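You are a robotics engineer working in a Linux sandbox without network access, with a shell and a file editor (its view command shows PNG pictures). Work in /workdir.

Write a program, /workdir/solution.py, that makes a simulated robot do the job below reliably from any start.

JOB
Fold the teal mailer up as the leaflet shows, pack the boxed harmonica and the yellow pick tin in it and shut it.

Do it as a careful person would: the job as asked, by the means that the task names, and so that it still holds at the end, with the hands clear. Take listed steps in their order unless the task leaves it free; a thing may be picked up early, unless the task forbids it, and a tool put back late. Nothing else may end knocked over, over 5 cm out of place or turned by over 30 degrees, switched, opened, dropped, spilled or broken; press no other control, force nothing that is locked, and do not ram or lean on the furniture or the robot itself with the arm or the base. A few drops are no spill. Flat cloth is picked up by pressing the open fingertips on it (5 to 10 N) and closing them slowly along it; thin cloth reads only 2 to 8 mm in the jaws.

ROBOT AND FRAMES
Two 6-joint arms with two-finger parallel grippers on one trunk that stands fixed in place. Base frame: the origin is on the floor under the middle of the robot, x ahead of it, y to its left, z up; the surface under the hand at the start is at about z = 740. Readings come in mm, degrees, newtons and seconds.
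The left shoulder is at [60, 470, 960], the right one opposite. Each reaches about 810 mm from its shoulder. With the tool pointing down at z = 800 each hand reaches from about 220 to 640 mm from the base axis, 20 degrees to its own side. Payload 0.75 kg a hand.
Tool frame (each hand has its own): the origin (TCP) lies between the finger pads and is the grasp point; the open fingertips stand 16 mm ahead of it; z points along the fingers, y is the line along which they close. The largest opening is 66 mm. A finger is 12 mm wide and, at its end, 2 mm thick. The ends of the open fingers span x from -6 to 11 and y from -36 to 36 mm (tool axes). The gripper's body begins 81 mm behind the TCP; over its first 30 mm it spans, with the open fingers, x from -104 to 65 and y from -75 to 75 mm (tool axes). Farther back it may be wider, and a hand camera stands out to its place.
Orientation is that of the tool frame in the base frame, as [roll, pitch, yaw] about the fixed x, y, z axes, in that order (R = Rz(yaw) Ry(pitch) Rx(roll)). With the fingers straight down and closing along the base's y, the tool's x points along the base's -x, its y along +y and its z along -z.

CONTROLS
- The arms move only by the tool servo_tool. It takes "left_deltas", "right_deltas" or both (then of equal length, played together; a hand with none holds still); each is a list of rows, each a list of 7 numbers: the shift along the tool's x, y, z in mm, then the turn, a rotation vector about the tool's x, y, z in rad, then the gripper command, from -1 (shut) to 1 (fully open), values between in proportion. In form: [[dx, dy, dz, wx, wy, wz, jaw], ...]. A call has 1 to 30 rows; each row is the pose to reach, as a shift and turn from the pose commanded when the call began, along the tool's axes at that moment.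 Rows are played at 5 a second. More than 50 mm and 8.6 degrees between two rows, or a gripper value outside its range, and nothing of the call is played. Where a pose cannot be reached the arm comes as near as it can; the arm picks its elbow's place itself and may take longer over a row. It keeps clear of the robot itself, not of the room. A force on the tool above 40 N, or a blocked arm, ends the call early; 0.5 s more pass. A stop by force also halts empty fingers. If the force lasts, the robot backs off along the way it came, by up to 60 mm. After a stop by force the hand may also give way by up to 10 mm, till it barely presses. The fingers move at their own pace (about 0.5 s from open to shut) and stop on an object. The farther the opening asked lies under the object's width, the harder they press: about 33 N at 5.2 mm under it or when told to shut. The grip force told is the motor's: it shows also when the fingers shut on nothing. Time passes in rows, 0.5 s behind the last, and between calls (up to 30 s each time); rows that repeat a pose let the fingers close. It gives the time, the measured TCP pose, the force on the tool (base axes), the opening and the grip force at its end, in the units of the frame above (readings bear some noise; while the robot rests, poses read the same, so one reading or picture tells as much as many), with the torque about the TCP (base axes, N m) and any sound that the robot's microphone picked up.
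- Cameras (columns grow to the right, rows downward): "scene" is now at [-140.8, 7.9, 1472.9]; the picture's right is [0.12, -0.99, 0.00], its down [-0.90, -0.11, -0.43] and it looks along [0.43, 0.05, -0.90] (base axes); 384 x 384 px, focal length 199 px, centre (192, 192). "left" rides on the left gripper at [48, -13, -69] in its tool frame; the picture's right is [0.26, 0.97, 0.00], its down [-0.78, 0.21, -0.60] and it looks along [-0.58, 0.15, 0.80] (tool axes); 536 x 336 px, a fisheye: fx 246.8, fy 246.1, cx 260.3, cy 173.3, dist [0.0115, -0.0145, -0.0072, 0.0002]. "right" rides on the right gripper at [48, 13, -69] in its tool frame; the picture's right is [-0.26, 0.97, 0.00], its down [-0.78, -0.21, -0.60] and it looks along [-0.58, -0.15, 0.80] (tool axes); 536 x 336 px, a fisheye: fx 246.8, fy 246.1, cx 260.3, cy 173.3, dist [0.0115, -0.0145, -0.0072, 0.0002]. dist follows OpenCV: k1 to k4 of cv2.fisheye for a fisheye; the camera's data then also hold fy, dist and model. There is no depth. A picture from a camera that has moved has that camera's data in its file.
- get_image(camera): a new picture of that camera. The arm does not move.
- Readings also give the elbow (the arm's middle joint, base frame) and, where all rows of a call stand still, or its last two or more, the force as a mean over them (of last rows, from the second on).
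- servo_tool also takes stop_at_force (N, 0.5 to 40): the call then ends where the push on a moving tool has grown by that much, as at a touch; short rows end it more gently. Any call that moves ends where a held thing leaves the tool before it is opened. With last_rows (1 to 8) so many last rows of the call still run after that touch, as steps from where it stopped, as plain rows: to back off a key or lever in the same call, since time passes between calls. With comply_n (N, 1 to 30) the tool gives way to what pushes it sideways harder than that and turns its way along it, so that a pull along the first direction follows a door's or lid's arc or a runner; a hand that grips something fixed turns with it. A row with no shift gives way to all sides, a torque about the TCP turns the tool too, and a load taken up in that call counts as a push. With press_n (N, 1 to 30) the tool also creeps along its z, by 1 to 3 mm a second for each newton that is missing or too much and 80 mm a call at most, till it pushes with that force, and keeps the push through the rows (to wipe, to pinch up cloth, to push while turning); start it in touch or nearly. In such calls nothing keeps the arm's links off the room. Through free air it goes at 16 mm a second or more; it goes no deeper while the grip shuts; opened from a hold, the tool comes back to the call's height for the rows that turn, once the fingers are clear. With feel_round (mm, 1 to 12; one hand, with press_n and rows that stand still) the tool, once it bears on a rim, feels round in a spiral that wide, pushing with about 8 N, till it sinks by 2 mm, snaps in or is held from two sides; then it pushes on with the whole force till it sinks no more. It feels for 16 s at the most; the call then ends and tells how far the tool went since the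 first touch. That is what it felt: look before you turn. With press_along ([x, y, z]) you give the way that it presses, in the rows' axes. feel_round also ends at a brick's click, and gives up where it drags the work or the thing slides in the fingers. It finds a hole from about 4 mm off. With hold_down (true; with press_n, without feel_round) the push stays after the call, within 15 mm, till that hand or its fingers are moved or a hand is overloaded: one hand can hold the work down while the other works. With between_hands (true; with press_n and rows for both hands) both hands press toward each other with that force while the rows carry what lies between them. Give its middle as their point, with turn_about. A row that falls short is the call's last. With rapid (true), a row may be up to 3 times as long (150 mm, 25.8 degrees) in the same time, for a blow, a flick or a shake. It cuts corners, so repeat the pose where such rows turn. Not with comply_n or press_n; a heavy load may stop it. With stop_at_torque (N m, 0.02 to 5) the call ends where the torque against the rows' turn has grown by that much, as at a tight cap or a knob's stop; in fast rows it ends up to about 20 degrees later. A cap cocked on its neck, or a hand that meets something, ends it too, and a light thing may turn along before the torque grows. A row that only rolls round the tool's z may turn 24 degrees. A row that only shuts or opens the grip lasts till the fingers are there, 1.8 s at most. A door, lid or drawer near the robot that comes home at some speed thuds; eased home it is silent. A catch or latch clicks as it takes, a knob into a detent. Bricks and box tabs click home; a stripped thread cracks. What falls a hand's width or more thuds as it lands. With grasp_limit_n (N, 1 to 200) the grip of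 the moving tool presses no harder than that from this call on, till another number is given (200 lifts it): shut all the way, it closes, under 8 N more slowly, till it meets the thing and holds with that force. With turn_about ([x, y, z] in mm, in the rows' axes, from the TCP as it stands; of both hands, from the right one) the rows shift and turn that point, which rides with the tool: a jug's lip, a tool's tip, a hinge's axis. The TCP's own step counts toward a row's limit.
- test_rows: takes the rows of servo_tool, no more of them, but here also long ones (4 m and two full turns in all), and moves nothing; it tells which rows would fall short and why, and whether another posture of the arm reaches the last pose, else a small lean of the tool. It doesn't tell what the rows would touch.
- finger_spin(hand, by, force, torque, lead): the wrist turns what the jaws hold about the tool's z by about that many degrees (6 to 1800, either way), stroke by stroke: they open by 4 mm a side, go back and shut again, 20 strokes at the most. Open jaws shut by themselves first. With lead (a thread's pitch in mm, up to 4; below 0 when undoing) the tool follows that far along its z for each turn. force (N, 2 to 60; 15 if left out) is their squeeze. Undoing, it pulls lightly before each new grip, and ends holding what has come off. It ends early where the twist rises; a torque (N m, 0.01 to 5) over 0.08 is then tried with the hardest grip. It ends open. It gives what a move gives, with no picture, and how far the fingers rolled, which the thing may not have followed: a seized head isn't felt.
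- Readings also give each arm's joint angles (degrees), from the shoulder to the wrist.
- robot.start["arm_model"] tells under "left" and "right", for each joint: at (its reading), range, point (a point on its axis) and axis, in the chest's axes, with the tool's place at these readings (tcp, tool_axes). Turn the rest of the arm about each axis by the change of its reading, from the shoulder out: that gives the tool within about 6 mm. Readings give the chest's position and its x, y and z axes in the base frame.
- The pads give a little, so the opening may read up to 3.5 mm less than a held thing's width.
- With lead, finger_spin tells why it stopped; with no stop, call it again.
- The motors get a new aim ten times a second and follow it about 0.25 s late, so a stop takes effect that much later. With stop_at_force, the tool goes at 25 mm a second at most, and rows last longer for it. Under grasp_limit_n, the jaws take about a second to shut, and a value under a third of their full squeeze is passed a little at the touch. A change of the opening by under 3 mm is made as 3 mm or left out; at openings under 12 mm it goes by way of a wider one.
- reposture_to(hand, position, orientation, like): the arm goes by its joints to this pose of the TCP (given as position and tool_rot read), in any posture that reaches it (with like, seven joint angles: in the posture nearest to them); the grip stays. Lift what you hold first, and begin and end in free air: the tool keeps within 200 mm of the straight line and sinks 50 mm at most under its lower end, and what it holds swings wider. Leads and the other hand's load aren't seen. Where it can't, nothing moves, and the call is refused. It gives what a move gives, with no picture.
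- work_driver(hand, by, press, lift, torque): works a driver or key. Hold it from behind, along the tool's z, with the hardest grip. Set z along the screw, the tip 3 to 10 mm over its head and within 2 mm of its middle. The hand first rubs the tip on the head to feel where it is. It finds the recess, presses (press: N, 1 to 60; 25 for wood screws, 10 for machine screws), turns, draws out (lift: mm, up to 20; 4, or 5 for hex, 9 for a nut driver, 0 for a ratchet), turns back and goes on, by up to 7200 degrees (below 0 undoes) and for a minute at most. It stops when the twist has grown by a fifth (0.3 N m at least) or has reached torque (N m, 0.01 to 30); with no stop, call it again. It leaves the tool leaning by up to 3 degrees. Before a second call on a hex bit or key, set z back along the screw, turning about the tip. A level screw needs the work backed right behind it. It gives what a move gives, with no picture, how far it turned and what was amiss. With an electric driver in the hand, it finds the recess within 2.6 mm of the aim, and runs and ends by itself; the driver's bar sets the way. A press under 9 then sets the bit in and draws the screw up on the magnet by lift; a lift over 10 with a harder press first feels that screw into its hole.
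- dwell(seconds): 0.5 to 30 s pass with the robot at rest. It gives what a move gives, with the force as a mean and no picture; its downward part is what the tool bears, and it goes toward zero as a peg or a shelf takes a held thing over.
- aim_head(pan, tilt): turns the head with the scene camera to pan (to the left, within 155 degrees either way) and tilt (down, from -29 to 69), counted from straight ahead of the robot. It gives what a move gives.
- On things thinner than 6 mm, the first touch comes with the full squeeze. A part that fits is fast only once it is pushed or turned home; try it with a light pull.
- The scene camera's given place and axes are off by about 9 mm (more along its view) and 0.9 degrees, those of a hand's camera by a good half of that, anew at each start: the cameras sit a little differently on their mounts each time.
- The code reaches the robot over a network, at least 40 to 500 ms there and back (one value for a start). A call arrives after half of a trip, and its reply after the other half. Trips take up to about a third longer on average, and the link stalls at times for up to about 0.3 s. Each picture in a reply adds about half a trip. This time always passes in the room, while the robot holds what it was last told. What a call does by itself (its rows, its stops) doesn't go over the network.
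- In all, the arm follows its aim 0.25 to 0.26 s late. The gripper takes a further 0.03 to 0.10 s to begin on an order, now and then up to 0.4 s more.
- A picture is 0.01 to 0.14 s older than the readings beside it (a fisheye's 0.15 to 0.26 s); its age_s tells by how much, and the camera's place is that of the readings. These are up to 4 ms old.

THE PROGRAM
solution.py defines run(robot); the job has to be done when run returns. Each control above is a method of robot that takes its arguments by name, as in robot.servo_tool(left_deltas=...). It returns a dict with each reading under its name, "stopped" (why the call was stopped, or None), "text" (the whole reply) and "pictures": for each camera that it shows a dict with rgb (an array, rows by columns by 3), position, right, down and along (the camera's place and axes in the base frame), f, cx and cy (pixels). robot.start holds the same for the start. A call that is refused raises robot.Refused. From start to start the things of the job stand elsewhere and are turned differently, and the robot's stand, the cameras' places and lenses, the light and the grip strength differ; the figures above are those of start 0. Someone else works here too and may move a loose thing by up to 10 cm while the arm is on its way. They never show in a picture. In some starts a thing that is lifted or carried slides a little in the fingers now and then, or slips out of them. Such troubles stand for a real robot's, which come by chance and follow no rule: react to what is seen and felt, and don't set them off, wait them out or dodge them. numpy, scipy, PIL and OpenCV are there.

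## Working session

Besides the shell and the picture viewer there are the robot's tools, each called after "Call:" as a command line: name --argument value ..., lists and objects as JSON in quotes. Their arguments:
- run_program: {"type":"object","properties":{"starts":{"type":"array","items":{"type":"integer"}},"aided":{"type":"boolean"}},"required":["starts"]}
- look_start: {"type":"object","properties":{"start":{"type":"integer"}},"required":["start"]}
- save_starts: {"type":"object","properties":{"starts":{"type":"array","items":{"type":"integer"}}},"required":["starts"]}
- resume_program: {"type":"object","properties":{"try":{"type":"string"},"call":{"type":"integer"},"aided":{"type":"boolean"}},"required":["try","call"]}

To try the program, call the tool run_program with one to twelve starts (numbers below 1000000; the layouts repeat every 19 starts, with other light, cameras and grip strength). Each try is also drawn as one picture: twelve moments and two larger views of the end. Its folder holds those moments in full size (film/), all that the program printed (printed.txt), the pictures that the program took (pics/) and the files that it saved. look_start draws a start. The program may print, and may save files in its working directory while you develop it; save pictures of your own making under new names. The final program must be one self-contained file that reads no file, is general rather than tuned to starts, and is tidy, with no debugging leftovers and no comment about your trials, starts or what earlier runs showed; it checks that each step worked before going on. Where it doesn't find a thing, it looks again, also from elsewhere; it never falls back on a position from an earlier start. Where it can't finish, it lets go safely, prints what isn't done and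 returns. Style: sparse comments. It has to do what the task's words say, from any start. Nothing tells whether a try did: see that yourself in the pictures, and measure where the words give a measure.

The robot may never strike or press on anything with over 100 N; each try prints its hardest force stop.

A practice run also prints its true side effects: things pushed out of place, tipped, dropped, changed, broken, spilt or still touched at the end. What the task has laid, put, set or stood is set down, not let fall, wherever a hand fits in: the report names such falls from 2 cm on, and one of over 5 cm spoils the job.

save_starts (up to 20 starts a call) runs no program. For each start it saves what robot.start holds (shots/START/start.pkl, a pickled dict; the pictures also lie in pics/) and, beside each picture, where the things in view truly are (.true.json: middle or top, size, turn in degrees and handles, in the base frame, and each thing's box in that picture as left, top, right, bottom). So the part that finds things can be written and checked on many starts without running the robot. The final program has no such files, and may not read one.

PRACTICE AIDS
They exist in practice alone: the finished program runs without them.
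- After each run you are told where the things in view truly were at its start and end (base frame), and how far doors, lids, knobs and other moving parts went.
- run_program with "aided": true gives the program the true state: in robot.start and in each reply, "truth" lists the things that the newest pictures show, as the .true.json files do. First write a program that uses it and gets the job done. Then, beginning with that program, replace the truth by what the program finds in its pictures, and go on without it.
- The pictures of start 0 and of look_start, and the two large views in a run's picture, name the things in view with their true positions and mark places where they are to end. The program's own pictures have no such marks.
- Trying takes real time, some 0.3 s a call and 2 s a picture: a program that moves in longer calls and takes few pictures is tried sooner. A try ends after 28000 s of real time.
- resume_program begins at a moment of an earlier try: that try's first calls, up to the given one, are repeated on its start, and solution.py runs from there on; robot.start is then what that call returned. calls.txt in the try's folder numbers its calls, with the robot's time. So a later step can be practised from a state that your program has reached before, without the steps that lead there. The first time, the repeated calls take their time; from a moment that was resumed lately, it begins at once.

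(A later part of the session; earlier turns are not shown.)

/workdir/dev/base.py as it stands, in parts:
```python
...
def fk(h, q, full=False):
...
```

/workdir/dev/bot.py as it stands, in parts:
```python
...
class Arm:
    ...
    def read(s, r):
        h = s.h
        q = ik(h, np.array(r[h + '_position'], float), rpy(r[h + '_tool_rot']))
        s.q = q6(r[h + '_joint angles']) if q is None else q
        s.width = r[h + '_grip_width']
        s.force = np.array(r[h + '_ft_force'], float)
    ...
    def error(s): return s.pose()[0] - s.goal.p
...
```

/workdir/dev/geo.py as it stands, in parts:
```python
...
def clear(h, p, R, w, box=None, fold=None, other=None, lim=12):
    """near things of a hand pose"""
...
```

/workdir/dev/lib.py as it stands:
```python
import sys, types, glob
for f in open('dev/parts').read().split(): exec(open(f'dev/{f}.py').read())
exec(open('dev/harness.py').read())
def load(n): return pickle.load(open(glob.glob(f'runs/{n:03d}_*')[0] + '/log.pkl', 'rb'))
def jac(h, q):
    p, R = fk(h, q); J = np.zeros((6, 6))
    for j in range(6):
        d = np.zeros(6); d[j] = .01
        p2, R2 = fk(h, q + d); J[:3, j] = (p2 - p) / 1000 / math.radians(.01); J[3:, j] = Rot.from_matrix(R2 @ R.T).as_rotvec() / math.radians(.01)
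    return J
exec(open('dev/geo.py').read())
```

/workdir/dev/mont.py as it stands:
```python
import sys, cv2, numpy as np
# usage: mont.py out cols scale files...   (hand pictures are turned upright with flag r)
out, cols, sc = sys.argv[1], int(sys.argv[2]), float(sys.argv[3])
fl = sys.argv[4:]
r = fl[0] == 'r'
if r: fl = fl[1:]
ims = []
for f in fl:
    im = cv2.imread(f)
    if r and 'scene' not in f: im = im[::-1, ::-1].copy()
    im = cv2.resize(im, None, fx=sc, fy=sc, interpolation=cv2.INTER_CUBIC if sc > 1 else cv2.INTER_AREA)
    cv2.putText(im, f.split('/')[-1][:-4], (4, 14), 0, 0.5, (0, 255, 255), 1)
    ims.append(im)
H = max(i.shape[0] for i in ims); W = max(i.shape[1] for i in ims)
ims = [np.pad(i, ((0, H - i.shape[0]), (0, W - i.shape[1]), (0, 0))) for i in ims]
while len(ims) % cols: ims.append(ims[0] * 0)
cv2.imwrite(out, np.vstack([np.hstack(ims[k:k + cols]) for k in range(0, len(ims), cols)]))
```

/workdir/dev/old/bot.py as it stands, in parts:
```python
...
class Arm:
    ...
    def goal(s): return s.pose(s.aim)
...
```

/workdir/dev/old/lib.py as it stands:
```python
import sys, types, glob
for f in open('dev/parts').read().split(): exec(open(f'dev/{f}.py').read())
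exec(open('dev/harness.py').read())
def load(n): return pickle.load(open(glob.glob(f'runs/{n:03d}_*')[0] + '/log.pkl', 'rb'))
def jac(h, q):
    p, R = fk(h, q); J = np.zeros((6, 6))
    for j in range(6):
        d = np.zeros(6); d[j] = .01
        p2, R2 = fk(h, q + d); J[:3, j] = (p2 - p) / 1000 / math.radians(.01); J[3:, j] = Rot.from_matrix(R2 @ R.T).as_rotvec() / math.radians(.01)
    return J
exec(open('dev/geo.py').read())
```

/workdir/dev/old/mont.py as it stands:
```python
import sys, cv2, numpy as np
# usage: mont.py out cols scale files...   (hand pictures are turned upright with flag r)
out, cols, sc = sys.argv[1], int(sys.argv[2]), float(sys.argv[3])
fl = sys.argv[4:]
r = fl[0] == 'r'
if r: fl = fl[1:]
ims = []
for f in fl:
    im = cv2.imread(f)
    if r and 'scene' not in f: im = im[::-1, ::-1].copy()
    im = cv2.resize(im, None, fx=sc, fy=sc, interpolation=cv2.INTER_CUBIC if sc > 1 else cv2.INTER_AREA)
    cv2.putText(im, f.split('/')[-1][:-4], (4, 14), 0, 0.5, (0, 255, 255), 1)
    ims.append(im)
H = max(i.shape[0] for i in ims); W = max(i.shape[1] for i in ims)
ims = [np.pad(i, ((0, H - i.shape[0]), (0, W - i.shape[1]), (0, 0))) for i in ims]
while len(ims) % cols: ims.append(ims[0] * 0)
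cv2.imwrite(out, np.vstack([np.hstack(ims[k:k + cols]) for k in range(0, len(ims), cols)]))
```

Call:
resume_program --try "019_start4" --call 35 --aided true

```text
start 4: the program ran to its end; ended at 298 s after 113 calls; force stops 1, the hardest at 50 N; side effects: fan box is still touched; fan box back is still touched; picture: runs/022_start4/film.png
truly, at the start (base frame, mm): teal mailer middle [334.0, 8.0, 741.0], turned -81.0 degrees; boxed harmonica middle [427.0, 414.0, 750.0], turned -150.0 degrees; teal mailer inside top [338.0, 9.0, 743.0], turned -81.0 degrees; yellow pick tin middle [335.0, -280.0, 748.0], turned -90.0 degrees; teal mailer right front ear middle [269.0, -111.0, 741.0], turned to -0.0 degrees (shut 90.0, open 0.0); teal mailer left inner wall middle [306.0, 192.0, 741.0], turned to 0.0 degrees (shut 90.0, open 0.0); teal mailer left wall top middle [311.0, 160.0, 741.0], turned to 0.0 degrees (shut 90.0, open 0.0); teal mailer front wall middle [252.0, -4.0, 741.0], turned to 0.0 degrees (shut 90.0, open 0.0); teal mailer right outer wall middle [352.0, -109.0, 741.0], turned to -0.0 degrees (shut 90.0, open 0.0); teal mailer left back ear middle [399.0, 128.0, 741.0], turned to 0.0 degrees (shut 90.0, open 0.0); teal mailer left outer wall middle [316.0, 126.0, 741.0], turned to -0.0 degrees (shut 90.0, open 0.0); teal mailer right wall top middle [358.0, -143.0, 741.0], turned to 0.0 degrees (shut 90.0, open 0.0); teal mailer right inner wall middle [363.0, -176.0, 741.0], turned to 0.0 degrees (shut 90.0, open 0.0); teal mailer left lid wing middle [484.0, 132.0, 741.0], turned to 0.0 degrees (shut 90.0, open 0.0); teal mailer right back ear middle [432.0, -86.0, 741.0], turned to 0.0 degrees (shut 90.0, open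 0.0); teal mailer left front ear middle [236.0, 103.0, 741.0], turned to -0.0 degrees (shut 90.0, open 0.0)
truly, at the end (base frame, mm): teal mailer middle [291.0, -6.0, 742.0], turned -72.0 degrees; boxed harmonica middle [427.0, 414.0, 750.0], turned -150.0 degrees; teal mailer inside top [295.0, -5.0, 743.0], turned -72.0 degrees; yellow pick tin middle [335.0, -280.0, 748.0], turned -90.0 degrees; teal mailer back wall middle [371.0, 20.0, 741.0], turned to -0.0 degrees (shut 90.0, open 0.0); teal mailer right back ear middle [404.0, -84.0, 742.0], turned to 0.1 degrees (shut 90.0, open 0.0); teal mailer right outer wall middle [328.0, -119.0, 742.0], turned to 0.0 degrees (shut 90.0, open 0.0); teal mailer right lid wing middle [481.0, -49.0, 742.0], turned to 0.1 degrees (shut 90.0, open 0.0); teal mailer lid middle [450.0, 46.0, 742.0], turned to 0.0 degrees (shut 90.0, open 0.0); teal mailer left inner wall middle [233.0, 171.0, 742.0], turned to -0.0 degrees (shut 90.0, open 0.0); teal mailer right inner wall middle [349.0, -183.0, 742.0], turned to -0.0 degrees (shut 90.0, open 0.0); teal mailer left back ear middle [336.0, 123.0, 742.0], turned to 0.3 degrees (shut 90.0, open 0.0); teal mailer front wall middle [212.0, -32.0, 742.0], turned to 0.0 degrees (shut 90.0, open 0.0); teal mailer right front ear middle [247.0, -135.0, 742.0], turned to 0.0 degrees (shut 90.0, open 0.0); teal mailer left wall top middle [244.0, 139.0, 742.0], turned to -0.0 degrees (shut 90.0, open 0.0); teal mailer left lid wing middle [419.0, 140.0, 742.0], turned to 0.1 degrees (shut 90.0, open 0.0)
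truly, parts that move: teal mailer right front ear turns from 90 (shut) to 0 (open) degrees: -0 at the start, -0 to -0 on the way, 0 at the end; teal mailer left inner wall turns from 90 (shut) to 0 (open) degrees: 0 at the start, 0 to 0 on the way, -0 at the end; teal mailer left wall top turns from 90 (shut) to 0 (open) degrees: 0 at the start, 0 to 0 on the way, -0 at the end; teal mailer front wall turns from 90 (shut) to 0 (open) degrees: 0 at the start, 0 to 0 on the way, 0 at the end; teal mailer right outer wall turns from 90 (shut) to 0 (open) degrees: -0 at the start, -0 to -0 on the way, 0 at the end; teal mailer left back ear turns from 90 (shut) to 0 (open) degrees: 0 at the start, 0 to 10.4 on the way, 0.3 at the end; teal mailer left outer wall turns from 90 (shut) to 0 (open) degrees: -0 at the start, -0 to 0.1 on the way, 0.1 at the end; teal mailer right wall top turns from 90 (shut) to 0 (open) degrees: 0 at the start, 0 to 0.1 on the way, 0 at the end
41 hold r:[ 69 -51   5] e[-0.7 -1.3  0.7] w65.8 box=(286.8, 4.7, 1.0, 18.0, 0.0)
0 -20 12 2.5 3.7 4.5/0.0 15.8/0.0
0 -20 12 7 3.6 3.8/0.0 14.8/0.0
0 -20 16 7 3.6 5.4/0.0 17.4/0.0
15 -35 12 2.5 0.7 1.4/0.3 9.9/8.9
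15 -35 12 7 0.7 1.3/0.0 9.4/7.9
15 -35 16 7 0.6 1.4/0.3 9.1/8.2
25 -20 12 2.5 0.9 2.3/0.6 14.4/0.2
25 -20 12 7 0.8 1.6/-0.0 15.0/0.8
25 -20 16 7 0.7 1.5/0.2 18.3/0.2
30 0 12 2.5 0.9 2.5/1.2 13.3/0.9
30 0 12 7 0.7 1.4/0.7 13.3/0.2
30 0 16 7 0.8 2.3/0.9 17.2/0.9
40 0 12 2.5 0.9 2.7/1.4 9.4/7.0
40 0 12 7 0.8 2.6/0.1 8.9/6.5
40 0 16 7 0.7 10.3/0.0 21.5/0.0
40 -20 12 2.5 0.7 10.0/0.0 20.1/0.0
40 -20 12 7 0.9 1.1/0.3 7.0/5.8
40 -20 16 7 0.7 1.5/0.2 7.3/6.3
TEXT 146 ["left hand out of reach, approached as far as the arm can: row 19 (row 19: the arm would meet the robot's body; short by 9.0 mm and 7.0 degrees)"]
TEXT 147 ["left hand out of reach, approached as far as the arm can: row 1 (row 1: the arm would meet the robot's body; short by 8.0 mm and 7.0 degrees)"]
TEXT 148 ['stops so far: 1, the hardest at 50 N', 'stopped in row 3 (left hand): the force on the tool passed its limit at 50 N (the readings are from after the stop); the commanded pose is now the measured one']
Traceback (most recent call last):
  File "solution.py", line 537, in run
    try: main(b)
         ~~~~^^^
  File "solution.py", line 554, in main
    b.go(a, tip(7, 5), hold=1)
    ~~~~^^^^^^^^^^^^^^^^^^^^^^
  File "solution.py", line 271, in go
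    def go(s, a, *route, **kw): s.follow({a: route}, **kw)
                                ~~~~~~~~^^^^^^^^^^^^^^^^^^
  File "solution.py", line 270, in follow
    s.play({a: path + path[-1:] * hold for a, path in paths.items()}, **kw)
    ~~~~~~^^^^^^^^^^^^^^^^^^^^^^^^^^^^^^^^^^^^^^^^^^^^^^^^^^^^^^^^^^^^^^^^^
  File "solution.py", line 246, in play
    raise Trouble(r['stopped'])
<run_path>.Trouble: stopped in row 3 (left hand): the force on the tool passed its limit at 50 N (the readings are from after the stop); the commanded pose is now the measured one
```

```bash
cd /workdir; cat > /tmp/a.py <<'E'
exec(open('dev/lib.py').read())
Lg = load(22)
for e in Lg[-4:]:
    a=e['state']['L']; a.read(e['r'])
    print(e['n'], len(e['kw']['left_deltas']), a.aim, a.q, a.error(), fk('left',a.q,True)[3], a.goal.p)
    print(clear('left', *a.goal[:3], lim=40))
print(Lg[-3]['r']['text'])
E
python3 /tmp/a.py
```

```text
145 2 [  52.63   19.41  135.05 -150.83   18.44 -128.39] [  52.56   19.47  135.19 -150.78   18.55 -128.43] [-0.05  1.21 -0.85] [232.95 244.08 951.88] [336.54 135.99 795.9 ]
{}
146 30 [ 41.66  21.45 137.08  11.48  30.95 -97.84] [  46.38   19.99  135.5   -53.34   25.97 -109.77] [109.97 -11.34  27.25] [255.2  265.15 948.62] [228.52 300.94 725.72]
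{'f+/table': -21, 'f-/table': -9, 'f-/plate': 12, 'rail/plate': 13, 'mount/plate': 9, 'arm/plate': 29, 'body/plate': 40}
147 24 [ 33.26  23.02 138.63 135.91  40.54 -74.42] [  46.37   20.01  135.49  -53.37   25.96 -109.76] [  6.48 139.96 -50.97] [255.3  265.15 948.52] [332.11 149.64 803.83]
{}
148 3 [ 34.4   30.14 136.03 140.79  43.42 -79.56] [  47.19   20.13  135.7   -55.72   26.68 -107.67] [  3.72 147.76 -20.11] [251.61 263.13 947.47] [334.89 141.08 773.83]
{'rail/table': 27}
time_s: 295.6
left_position: [324.6, 294.0, 763.6]
left_tool_rot: [-163.3, -14.7, -27.2]
left_ft_force: [2.0, -3.1, 8.5]
left_torque: [-0.36, -0.08, 0.1]
left_grip_width: 65.8
left_grip_force: 0.1
left_joint angles: [46.4, 20.0, 0.0, 135.5, -53.5, 26.0, -109.7]
left_elbow: [169.1, 355.1, 1221.9]
left hand out of reach, approached as far as the arm can: row 19 (row 19: the arm would meet the robot's body; short by 9.0 mm and 7.0 degrees)
right_position: [371.8, -33.4, 759.2]
right_tool_rot: [179.0, 17.9, -76.1]
right_ft_force: [0.4, -4.7, 25.8]
right_torque: [-0.17, 0.3, 0.01]
right_grip_width: 65.5
right_grip_force: 0.1
right_joint angles: [48.9, 46.3, 0.0, 79.4, 21.0, 46.6, -68.7]
right_elbow: [230.1, -275.9, 1123.9]
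left joints allow a turn about the tool's z of: [60.0, 0.0]
chest position: [-0.4, -0.4, 960.0]
chest axes: [[1.0, 0.0, 0.0003], [0.0, 1.0, 0.0003], [-0.0003, -0.0003, 1.0]]
head pan, tilt: [3.6, 61.6]
```

```bash
cd /workdir; ls runs/017_start4/pics | head -20; python3 dev/mont.py v/m.png 2 1.2 runs/017_start4/pics/*left.png
```

```text
184_left.json
184_left.png
186_left.json
186_left.png
189_left.json
189_left.png
191_left.json
191_left.png
```

View /workdir/v/m.png

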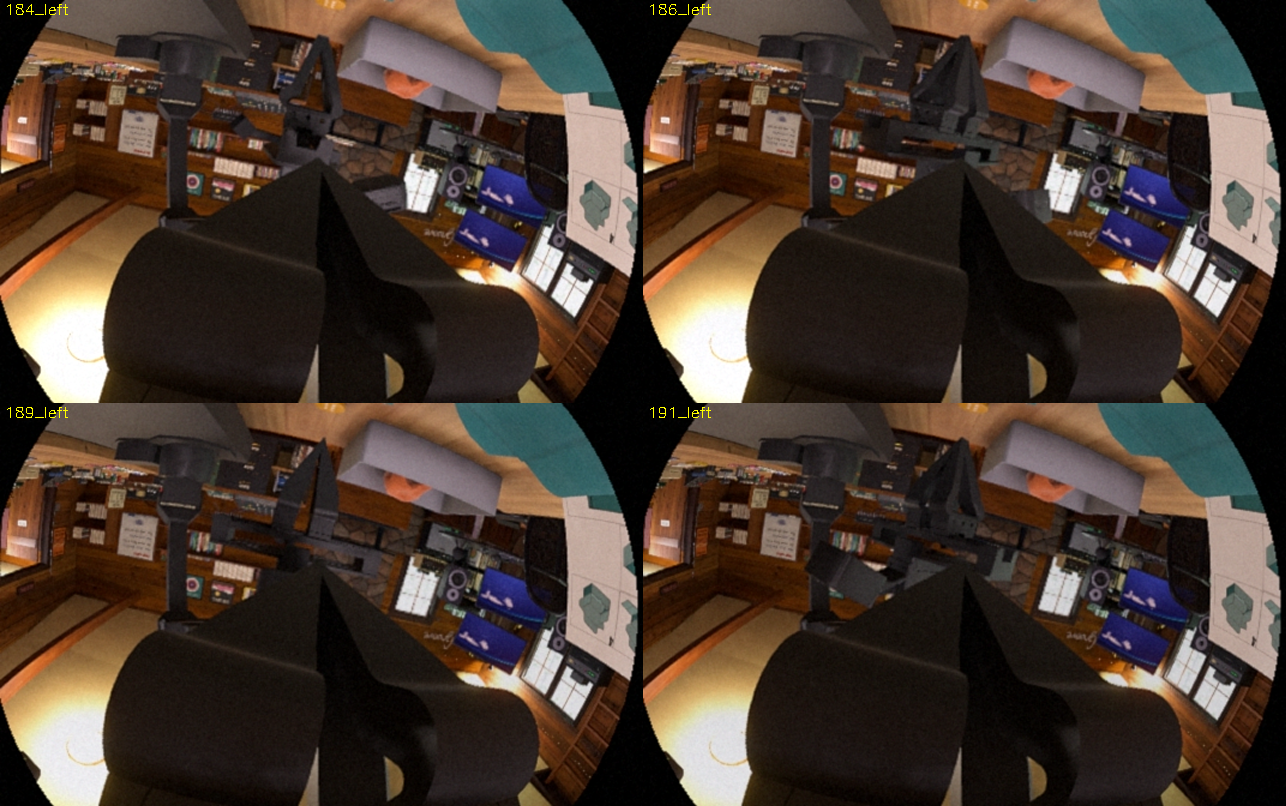

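```bash
cd /workdir; ls; ls dev; wc -l dev/*.py; cat dev/base.py dev/cam.py dev/bot.py
```

```text
dev
geo0.py
pics
runs
shots
solution.py
start0
v
base.py
bot.py
box.py
cal.py
cam.py
dry.py
e1.py
e2.py
fitsag.py
geo.py
harness.py
lib.py
mk.py
mont.py
old
parts
steps.py
top.py
vis.py
   48 dev/base.py
  125 dev/bot.py
   38 dev/box.py
   66 dev/cal.py
   23 dev/cam.py
   32 dev/dry.py
    5 dev/e1.py
   17 dev/e2.py
   25 dev/fitsag.py
   86 dev/geo.py
   64 dev/harness.py
   11 dev/lib.py
   21 dev/mk.py
   17 dev/mont.py
   89 dev/steps.py
   16 dev/top.py
   88 dev/vis.py
  771 total
import math, pickle
from collections import namedtuple
import numpy as np
import cv2
from scipy.spatial.transform import Rotation as Rot

def rpy(a): return Rot.from_euler('xyz', a, degrees=True).as_matrix()
def rot(axis, deg):
    axis = np.asarray(axis, float)
    return cv2.Rodrigues(axis / np.linalg.norm(axis) * math.radians(deg))[0]
X, Y, Z = np.eye(3)
DOWN = np.diag([-1.0, 1.0, -1.0])
def tool(yaw=0, pitch=0, roll=0):
    return rot(Z, yaw) @ rot(Y, pitch) @ rot(X, roll) @ DOWN
def rotvec(R): return Rot.from_matrix(R).as_rotvec()
def ang(Ra, Rb): return math.degrees(np.linalg.norm(rotvec(Ra.T @ Rb)))
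def sin(deg): return math.sin(math.radians(deg))
def cos(deg): return math.cos(math.radians(deg))
SIDE = {'left': 1, 'right': -1}
TOOL0 = np.array([[0, 0, 1.0], [0, 1, 0], [-1, 0, 0]])
def fk(h, q, full=False):
    s = SIDE[h]
    R1 = rot(Z, -s * q[0]) @ rot(Y, q[1])
    sh = np.array([60, 470 * s, 960.0])
    el = sh + R1 @ [59.55, 0, 300]
    R3 = R1 @ rot(Y, q[2] - 90)
    wr = el + 300 * R3[:, 0]
    R = R3 @ rot(X, -s * q[3]) @ rot(Y, q[4]) @ rot(X, -s * q[5]) @ TOOL0
    p = wr + 199.7 * R[:, 2]
    return (p, R, el, wr) if full else (p, R)
def ik(h, p, R):
    s = SIDE[h]
    w = np.asarray(p, float) - 199.7 * R[:, 2] - [60, 470 * s, 960.0]
    yaw = math.degrees(math.atan2(w[1], w[0]))
    r, d, L = math.hypot(w[0], w[1]), np.linalg.norm(w), math.hypot(59.55, 300)
    c = (d * d - L * L - 300 ** 2) / (2 * L * 300)
    if c > 1: return None
    e = math.acos(c)
    a = math.degrees(math.atan2(r, w[2]) - math.atan2(300 * math.sin(e), L + 300 * math.cos(e)))
    off = math.degrees(math.atan2(59.55, 300))
    q1, q2 = a - off, math.degrees(e) + off
    M = (rot(Z, yaw) @ rot(Y, q1 + q2 - 90)).T @ R @ TOOL0.T
    q4 = math.degrees(math.acos(np.clip(M[0, 0], -1, 1)))
    q3 = math.degrees(math.atan2(M[1, 0], -M[2, 0]))
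    q5 = math.degrees(math.atan2(M[0, 1], M[0, 2]))
    return np.array([-s * yaw, q1, q2, -s * q3, q4, -s * q5])
def q6(q): return np.array([q[0], q[1], q[3], q[4], q[5], q[6]], float)


def cam_of(pic):
    return np.array(pic['position'], float), np.array([pic['right'], pic['down'], pic['along']], float).T
def project(pic, P):
    """P in the camera's axes -> pixels"""
    P = np.asarray(P, float)
    if 'dist' not in pic:
        return np.stack([pic['cx'] + pic['f'] * P[..., 0] / P[..., 2], pic['cy'] + pic['f'] * P[..., 1] / P[..., 2]], -1)
    r = np.hypot(P[..., 0], P[..., 1]) + 1e-9
    t = np.arctan2(r, P[..., 2]); k = pic['dist']; t2 = np.minimum(t * t, 2.2)
    d = t * (1 + t2 * (k[0] + t2 * (k[1] + t2 * (k[2] + t2 * k[3])))) / r
    return np.stack([pic['cx'] + pic['f'] * d * P[..., 0], pic['cy'] + pic['fy'] * d * P[..., 1]], -1)
def rays(pic, uv):
    uv = np.asarray(uv, float)
    a = (uv[..., 0] - pic['cx']) / pic['f']; b = (uv[..., 1] - pic['cy']) / pic.get('fy', pic['f'])
    if 'dist' not in pic:
        v = np.stack([a, b, np.ones_like(a)], -1)
        return v / np.linalg.norm(v, axis=-1, keepdims=True)
    d = np.hypot(a, b) + 1e-9; t = d.copy(); k = pic['dist']
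    for _ in range(8):
        t2 = np.minimum(t * t, 2.2)
        t = d / (1 + t2 * (k[0] + t2 * (k[1] + t2 * (k[2] + t2 * k[3]))))
    return np.stack([np.sin(t) * a / d, np.sin(t) * b / d, np.cos(t)], -1)

TABLE = 740.0
TIP = np.array([3.6, 0, 15.7])
SLACK = np.array([[.32, .85, .45, .14, .11, .22], [.32, .5, .55, .25, .11, .3]])
STIFF = np.array([1.3, 3.5, 4.4, .75, 2.0, .2])
LOW, HIGH = np.array([-170, -100, 22, -171, 4, -172]), np.array([170, 68, 176, 171, 123, 172])
OPEN, SHUT = 66.0, 0.0
class Trouble(Exception): pass

class Pose(namedtuple('Pose', 'p R gap push', defaults=(OPEN, np.zeros(3)))):
    """The point between the fingertips, the tool's axes, the opening and the force put on the work."""
    def but(s, **kw): return s._replace(**kw)
    def moved(s, d): return s._replace(p=s.p + d)
    def back(s, d): return s.moved(-d * s.R[:, 2])

class Arm:
    def __init__(s, h, r):
        s.h, s.side = h, SIDE[h]
        s.off, s.shift = np.zeros(6), np.zeros(3)
        p, R = np.array(r[h + '_position'], float), rpy(r[h + '_tool_rot'])
        c, C = cam_of(r['pictures'][h])
        s.told = ((c - p) @ R, R.T @ C)
        s.mount = mount(h)
        s.read(r)
        s.aim, s.way, s.slack = s.q, np.ones(6), SLACK.copy()
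        s.wish = s.q + s.give(s.q, np.zeros(3))
        s.cmd = [fk(h, s.wish)[0], rpy(90 * np.round(np.array(r[h + '_tool_rot']) / 90))]
        s.goal = Pose(*s.pose())
    def read(s, r):
        h = s.h
        q = ik(h, np.array(r[h + '_position'], float), rpy(r[h + '_tool_rot']))
        s.q = q6(r[h + '_joint angles']) if q is None else q
        s.width = r[h + '_grip_width']
        s.force = np.array(r[h + '_ft_force'], float)
    def pose(s, q=None):
        p, R = fk(s.h, (s.q if q is None else q) + s.off)
        return p + s.shift + R @ TIP, R
    def error(s): return s.pose()[0] - s.goal.p
    def joints(s, w):
        q = ik(s.h, w.p - w.R @ TIP - s.shift, w.R)
        if q is None: return None
        q = q - s.off
        return q if ((LOW < q) & (q < HIGH)).all() else None
    def give(s, q, push):
        """How far the soft joints yield to the arm's weight and to a push on the work."""
        def work(q):
            p, R, elbow, wrist = fk(s.h, q, True)
            return 3 * p[2] + 4.5 * wrist[2] + 4 * elbow[2] + push @ (p + R @ TIP)
        return (np.array([work(q + .01 * e) for e in np.eye(6)]) - work(q)) / math.radians(10) / STIFF
    def lead(s, q, w):
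        """The command that brings the joints to q against their give and friction."""
        s.aim, s.goal = q, w
        wish = q + s.give(q, w.push)
        moves = abs(wish - s.wish) > .03
        s.way = np.where(moves, np.sign(wish - s.wish), s.way)
        s.wish = np.where(moves, wish, s.wish)
        return *fk(s.h, wish + np.where(s.way > 0, s.slack[1], -s.slack[0])), w.gap
    def learn(s, gain):
        k = (s.way > 0).astype(int), np.arange(6)
        s.slack[k] = np.clip(s.slack[k] + gain * np.clip((s.aim - s.q) * s.way, -.6, .6), SLACK[k] - .4, SLACK[k] + .5)
    def camera(s, q=None):
        p, R = s.pose(q)
        return p + R @ (s.mount[0] - TIP), R @ s.mount[1]

class Bot:
    def __init__(s, robot):
        s.robot = robot
        s.arms = {h: Arm(h, robot.start) for h in SIDE}
        s.L, s.R = s.arms['left'], s.arms['right']
    def other(s, a): return s.R if a is s.L else s.L
    def call(s, name, **kw):
        return getattr(s.robot, name)(**kw)
    def play(s, paths, **kw):
        """paths: for each arm, rows of joint angles and the pose that they stand for."""
        for i in range(0, len(next(iter(paths.values()))), 30):
            args = {}
            for a, path in paths.items():
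                p0, R0 = a.cmd
                rows = [a.lead(q, w) for q, w in path[i:i + 30]]
                args[a.h + '_deltas'] = [np.r_[(p - p0) @ R0, rotvec(R0.T @ R), gap / 33 - 1].tolist() for p, R, gap in rows]
                a.cmd = list(rows[-1][:2])
            r = s.call('servo_tool', **args, **kw)
            for a in s.arms.values(): a.read(r)
            if r['stopped']:
                for a in paths:
                    a.cmd, a.aim, a.goal = list(fk(a.h, a.q)), a.q, Pose(*a.pose(), a.goal.gap)
                raise Trouble(r['stopped'])
    def swing(s, targets, hold=1):
        """Moves through free air, joint by joint."""
        T = {a: a.joints(w) for a, w in targets.items()}
        if any(q is None for q in T.values()): raise Trouble('a pose is out of reach')
        for n in range(1, 200):
            paths = {a: [(q, Pose(*a.pose(q), targets[a].gap)) for q in np.linspace(a.aim, end, n + 1)] for a, end in T.items()}
            if all(np.linalg.norm(u.p - v.p) < 34 and ang(u.R, v.R) < 6.8 for P in paths.values() for (_, u), (_, v) in zip(P, P[1:])): break
        s.play({a: path[1:] + path[-1:] * hold for a, path in paths.items()})
        if hold:
            for a in T: a.learn(.25)
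    def follow(s, routes, step=25, turn=5, hold=0, **kw):
        """routes: for each arm, an equal number of poses to pass on straight lines."""
        at = {a: a.goal for a in routes}
        paths = {a: [] for a in routes}
        for legs in zip(*routes.values()):
            n = math.ceil(max(max(np.linalg.norm(w.p - at[a].p) / step, ang(at[a].R, w.R) / turn, np.linalg.norm(w.push - at[a].push) / 4, 1) for a, w in zip(routes, legs)) - 1e-6)
            for a, w in zip(routes, legs):
                u, at[a] = at[a], w
                for t in np.arange(1, n + 1) / n:
                    v = Pose(u.p + t * (w.p - u.p), u.R @ rodr(t * rotvec(u.R.T @ w.R)), u.gap + t * (w.gap - u.gap), u.push + t * (w.push - u.push))
                    q = a.joints(v)
                    if q is None: raise Trouble(f'the {a.h} hand cannot reach {v.p.round()}')
                    paths[a].append((q, v))
        s.play({a: path + path[-1:] * hold for a, path in paths.items()}, **kw)
    def go(s, a, *route, **kw): s.follow({a: route}, **kw)
    def settle(s, a, tol=1.6):
        for _ in range(3):
            if np.linalg.norm(a.error()) < tol: break
            a.learn(.5)
            a.way = np.where(abs(a.aim - a.q) > .12, np.sign(a.aim - a.q), a.way)
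            s.play({a: [(a.aim, a.goal)]})
    def look(s, a):
        pic = s.call('get_image', camera=a.h)['pictures'][a.h]
        c, R = cam_of(pic)
        R = R @ a.told[1].T
        q = ik(a.h, c - R @ a.told[0], Rot.from_matrix(R).as_matrix())
        pic['q'] = a.q if q is None else q
        return pic
```

```bash
cd /workdir; cat dev/box.py dev/steps.py dev/harness.py dev/mk.py
```

```text
def mirrored(half): return half + [(x, -y) for x, y in half[::-1]]
# name: parent, point of the crease, way from the crease into the panel, outline on the flat blank
PANELS = {
    'base': (None, None, None, mirrored([(-53.5, 88.3), (53.5, 88.3)])),
    'front': ('base', (-53.5, 0), (-1, 0), mirrored([(-104.5, 3), (-108, 8.5), (-114.6, 10.5), (-114.6, 84.8), (-53.5, 84.8)])),
    'back': ('base', (53.5, 0), (1, 0), mirrored([(53.5, 84.8), (114.6, 84.8)])),
    'lid': ('back', (114.6, 0), (1, 0), mirrored([(114.6, 77), (218.5, 77)])),
    'tuck': ('lid', (218.5, 0), (1, 0), mirrored([(218.5, 72.3), (253, 72.3), (261, 70.8), (267.4, 66.5), (271.8, 60), (273.3, 52)]))}
for h, s in SIDE.items():
    ear = [(57, 84.8), (61, 134), (98, 134), (111.5, 110), (113, 84.8)]
    for name, parent, y, line in (
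            ('front ear', 'front', 84.8, [(-x, y) for x, y in ear[::-1]]), ('back ear', 'back', 84.8, ear),
            ('outer', 'base', 88.3, [(-55, 88.3), (-55, 149.2), (55, 149.2), (55, 88.3)]),
            ('top', h + ' outer', 149.2, [(-52, 149.2), (-51.5, 156.3), (51.5, 156.3), (52, 149.2)]),
            ('inner', h + ' top', 156.3, [(-51.5, 156.3), (-48, 216), (48, 216), (51.5, 156.3)]),
            ('wing', 'lid', 77, [(118, 77), (120, 87), (124, 96), (131, 106), (140, 114.5), (150, 121.7), (162, 129), (194, 129), (211.5, 80), (212, 77)])):
        PANELS[f'{h} {name}'] = (parent, (0, s * y), (0, s), [(x, s * y) for x, y in line[::s]])
CARD = 1.5

class Box:
    def __init__(s, x, y, yaw):
        s.at = np.array([x, y, yaw], float)
        s.fold = dict.fromkeys(list(PANELS)[1:], 0.0)
    def frames(s, fold=None, at=None):
        """For each panel (R, t), which take a point of the flat blank to its place in the room."""
        x, y, yaw = s.at if at is None else at
        fold = {**s.fold, **(fold or {})}
        F = {'base': (rot(Z, yaw), np.array([x, y, TABLE]))}
        for name, (parent, p, d, _) in PANELS.items():
            if parent:
                R, t = F[parent]
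                G, p = rot([d[1], -d[0], 0], fold[name]), np.array([*p, CARD])
                F[name] = R @ G, t + R @ (p - G @ p)
        return F
    def place(s, p, R=np.eye(3), on='base', **fold):
        G, t = s.frames({k.replace('_', ' '): v for k, v in fold.items()})[on]
        return t + G @ np.array(p, float), G @ R

MIRROR = np.diag([1., -1, 1])
def sided(a, p, R):
    """A point and axes given for the left hand, mirrored for the right one."""
    return (np.array(p, float), R) if a.side > 0 else (MIRROR @ p, MIRROR @ R @ MIRROR)
def lean(out=0, ahead=0, spin=0):
    """The left tool's axes: spun about its length, its top leant toward the lid and then to its own side."""
    return rot(X, -out) @ rot(Y, ahead) @ tool(spin)
def at(b, a, p, R, gap=SHUT, finger=0, push=(0, 0, 0)):
    """The hand's pose for a place in the box's frame; finger picks one fingertip in place of the middle."""
    p, R = sided(a, np.array(p, float) - R[:, 1] * finger * gap / 2, R)
    G, t = b.box.frames()['base']
    return Pose(t + G @ p, G @ R, gap, G @ sided(a, push, R)[0])
def parked(a): return Pose(np.array([330, a.side * 290, 950.]), sided(a, np.zeros(3), lean(10, 0, -60))[1])

def hold(b, a, p, R, gap=OPEN, force=9, high=60):
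    w = at(b, a, [*p, 4], R, gap)
    b.swing({a: w.back(high)}, hold=0)
    b.go(a, w.back(10), hold=1); b.settle(a, 2.5)
    b.go(a, w, w.but(push=-force * Z), step=4)
def let_go(b, a, high=60):
    w = a.goal.but(push=0 * Z)
    b.go(a, w, w.back(8), w.back(high), step=15)

def drag(b, goal):
    """Slides the blank to its goal under both hands."""
    start = b.box.at.copy()
    def route(a, spot):
        poses = []
        for b.box.at in np.linspace(start, goal, 9): poses.append(at(b, a, [*spot, 3], lean(25, 0, -90)))
        b.box.at = start
        return poses
    routes = {}
    for a in b.arms.values():
        routes[a] = next(r for r in (route(a, s) for s in ((0, 120), (35, 120), (85, 105), (175, 105), (175, 60)))
                         if all(w.p[0] > 255 and a.joints(w) is not None and a.joints(w.back(60)) is not None for w in r))
    b.swing({a: r[0].back(60) for a, r in routes.items()})
    b.follow({a: [r[0].back(8), r[0], r[0].but(push=-4 * Z)] for a, r in routes.items()}, step=12)
    b.follow({a: [w.but(push=-4 * Z) for w in r] for a, r in routes.items()}, step=8, turn=3)
    b.follow({a: [r[-1], r[-1].back(10), r[-1].back(70)] for a, r in routes.items()})
    b.box.at = np.array(goal, float)

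def arc(hinge, r, deg):
    """A point that swings up about a hinge along x."""
    return np.array([0, hinge + r * cos(deg), CARD + r * sin(deg)])

def toe(R, finger):
    """How far the lowest corner of a fingertip lies under its front edge's middle."""
    return 4.85 * abs(R[2, 0]) + max(0, -2.2 * finger * R[2, 1])
def pry(b, a, edge, out, R, finger, radius, force=7, top=25):
    """Lifts a flat panel by the friction of one fingertip on its cut edge."""
    tip = lambda d, z, push=0 * Z: at(b, a, np.r_[edge, z + toe(R, finger)] + d * out, R, OPEN, finger, push)
    b.swing({a: tip(16, 45)})
    b.go(a, tip(7, 5), hold=1); b.settle(a)
    b.go(a, tip(7, 0, -2.5 * Z), tip(0, 0, -2.5 * Z), tip(0, 0, -2.5 * Z - force * out), step=2.5); show(b, 'in', [a])
    b.go(a, *[tip(math.sqrt(radius ** 2 - z * z) - radius, z, -force * out) for z in range(0, top + 1, 2)], step=3); show(b, 'up', [a])
    return tip

def raise_back(b):
    a, o = b.L, b.R
    hold(b, o, (70, 50), lean(20, 0, -90))
    def grip(wall, ear, gap=SHUT, finger=0):
        z = -np.array([sin(35), cos(35), 0])
        p, R = b.box.place([88, 110, CARD], np.array([np.cross(Z, z), Z, z]).T, 'left back ear', back=wall, left_back_ear=ear)
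        return Pose(p - R[:, 1] * finger * (gap / 2 - CARD), R, gap)
    R = b.box.frames()['base'][0].T @ grip(0, 50).R
    tip = lambda y, z: at(b, a, [88, y, z + 2], R, OPEN, -1)
    b.swing({a: tip(150, 45)})
    b.go(a, tip(142, 6), hold=1); b.settle(a); show(b, 'ear', [a, o])
    b.go(a, tip(140, -1), tip(125, -1), step=3); show(b, 'in', [a])
    b.go(a, *[tip(*arc(84.8, 37, t)[1:]) for t in range(5, 46, 5)], step=3); show(b, 'lift', [a])
    b.go(a, grip(0, 50, OPEN, -1), step=4)
    b.go(a, grip(0, 50, 8, -1), step=4); show(b, 'closing', [a])
    b.go(a, grip(0, 50), hold=3); show(b, 'grip', [a])
    let_go(b, o); b.swing({o: parked(o)})
    mark(b, 'gripped')
    path = lambda wall: grip(wall, np.interp(wall, [0, 45, 90, 120, 155], [50, 35, 0, -20, -35]))
    start, route = b.box.at.copy(), []
    for wall in range(10, 91, 10):
        b.box.at = start + (np.array([345, 0, 0]) - start) * np.clip((wall - 30) / 60, 0, 1)
        route.append(path(wall))
    b.go(a, *route, step=8, turn=3); show(b, '90', [a])
    for wall in (105, 120, 135, 150, 160):
        b.go(a, path(wall), turn=3, hold=1); show(b, wall, [a])
    b.call('dwell', seconds=6)
    b.go(a, *map(path, range(150, 89, -10)), turn=3, hold=1); show(b, 'back', [a])
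    b.go(a, grip(90, 10), hold=1)
    b.go(a, grip(90, 10, 30), hold=2); show(b, 'open', [a])
    b.go(a, grip(90, 10, 30).back(60)); show(b, 'away', [a])

import base64, copy
np.set_printoptions(suppress=True, linewidth=220, precision=2)
LOG = []
SHORT = {'front wall': 'F', 'back wall': 'B', 'lid': 'lid', 'tuck flap': 'tuck'}
for _s in ('left', 'right'):
    for _n, _k in (('front ear', 'fe'), ('back ear', 'be'), ('outer wall', 'o'), ('wall top', 't'), ('inner wall', 'i'), ('lid wing', 'w')): SHORT[f'{_s} {_n}'] = _s[0].upper() + _k
def truth(r):
    T = {}
    for t in r.get('truth') or []:
        n = t['name'].replace('teal mailer ', '')
        if n in SHORT: T[SHORT[n]] = t['now']
        elif n == 'teal mailer': T['box'] = (*t['centre'], t['yaw'] + 90, t['tilt'])
        elif n != 'inside': T[n[:6]] = (*t['centre'], t['yaw'])
    return T
def _call(s, name, **kw):
    r = getattr(s.robot, name)(**kw)
    s.n = getattr(s, 'n', 0) + 1
    s.last = r
    LOG.append(dict(n=s.n, name=name, kw=kw, r=r, state=copy.deepcopy({k: v for k, v in s.__dict__.items() if k not in ('robot', 'last')})))
    extra = [l for l in r['text'].split('\n') if not l.startswith(('time_s', 'left_', 'right_', 'chest', 'head', 'left joints', 'right joints', 'taken'))]
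    if extra: print('TEXT', s.n, extra)
    return r
Bot.call = _call
STATES = {}
def mark(b, name):
    STATES[name] = pickle.dumps({k: v for k, v in b.__dict__.items() if k not in ('robot', 'r', 'last')})
    print('MARK', name, b.n)
def show(b, tag='', arms=(), all=False):
    T = truth(b.last)
    G, t = b.box.frames()['base']
    if 'box' in T: T['box'] = tuple((np.array(T['box']) + [*getattr(b, 'gauge', (0, 0)), -741, 0, 0]).round(1).tolist())
    print(b.n, tag, *[f'{a.h[0]}:{((a.pose()[0] - t) @ G).round().astype(int)} e{(a.error() @ G).round(1)} w{a.width}' for a in arms],
          ' '.join(f'{k}={v}' for k, v in sorted(T.items()) if k == 'box' or (not isinstance(v, tuple) and (abs(v) > 1.5 or all)) or (isinstance(v, tuple) and all)))
def cheat(b):
    T = truth(b.last)
    if 'box' in T:
        if not hasattr(b, 'gauge'): b.gauge = b.box.at[:2] - T['box'][:2]
        b.box.at = np.array([*(T['box'][:2] + b.gauge), T['box'][3]])
    for k, v in T.items():
        if k in LONG: b.box.fold[LONG[k]] = v
LONG = {'F': 'front', 'B': 'back', 'lid': 'lid', 'tuck': 'tuck'}
for _s in SIDE:
    for _n, _k in (('front ear', 'fe'), ('back ear', 'be'), ('outer', 'o'), ('top', 't'), ('inner', 'i'), ('wing', 'w')): LONG[_s[0].upper() + _k] = f'{_s} {_n}'
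def resume(robot):
    b = Bot.__new__(Bot)
    import io
    class U(pickle.Unpickler):
        def find_class(s, m, n): return globals()[n] if n in ('Arm', 'Box', 'Bot', 'Pose') else super().find_class(m, n)
    b.__dict__.update(U(io.BytesIO(base64.b64decode(STATE))).load())
    b.robot, b.last = robot, robot.start
    for a in b.arms.values(): a.read(b.last)
    return b
import sys, types
_m = types.ModuleType('devmod'); sys.modules['devmod'] = _m
for _n in ('Arm', 'Box', 'Pose'):
    if _n in globals(): globals()[_n].__module__ = 'devmod'; setattr(_m, _n, globals()[_n])
def run(robot):
    b = resume(robot) if STATE else Bot(robot)
    try: main(b)
    except Exception:
        import traceback; print(traceback.format_exc()[-900:])
    finally:
        pickle.dump(LOG, open('log.pkl', 'wb')); pickle.dump(STATES, open('states.pkl', 'wb'))
import sys, pickle, base64, glob
# mk.py experiment.py [run-number call|mark]
argv = sys.argv[:]
parts = open('dev/parts').read().split()
src = ''.join(open(f'dev/{f}.py').read() for f in parts + ['harness'])
st = ''
if len(argv) > 2:
    d = glob.glob(f'runs/{int(argv[2]):03d}_*')[0]
    S = pickle.load(open(d + '/states.pkl', 'rb'))
    if argv[3].isdigit():
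        if int(argv[3]) in S: raw = S[int(argv[3])]
        else:
            exec(open('dev/lib.py').read())
            e = [e for e in load(int(argv[2])) if e['n'] == int(argv[3])][0]
            raw = pickle.dumps(e['state'])
    else:
        raw = S[argv[3]]
    st = base64.b64encode(raw).decode()
    print(d, [l for l in open(d + '/printed.txt') if l.startswith('MARK ' + argv[3] + ' ')])
open('solution.py', 'w').write(src + f'\nSTATE = {st!r}\n' + ''.join(open(f).read() for f in argv[1].split(',')))
compile(open('solution.py').read(), 'solution.py', 'exec')
```

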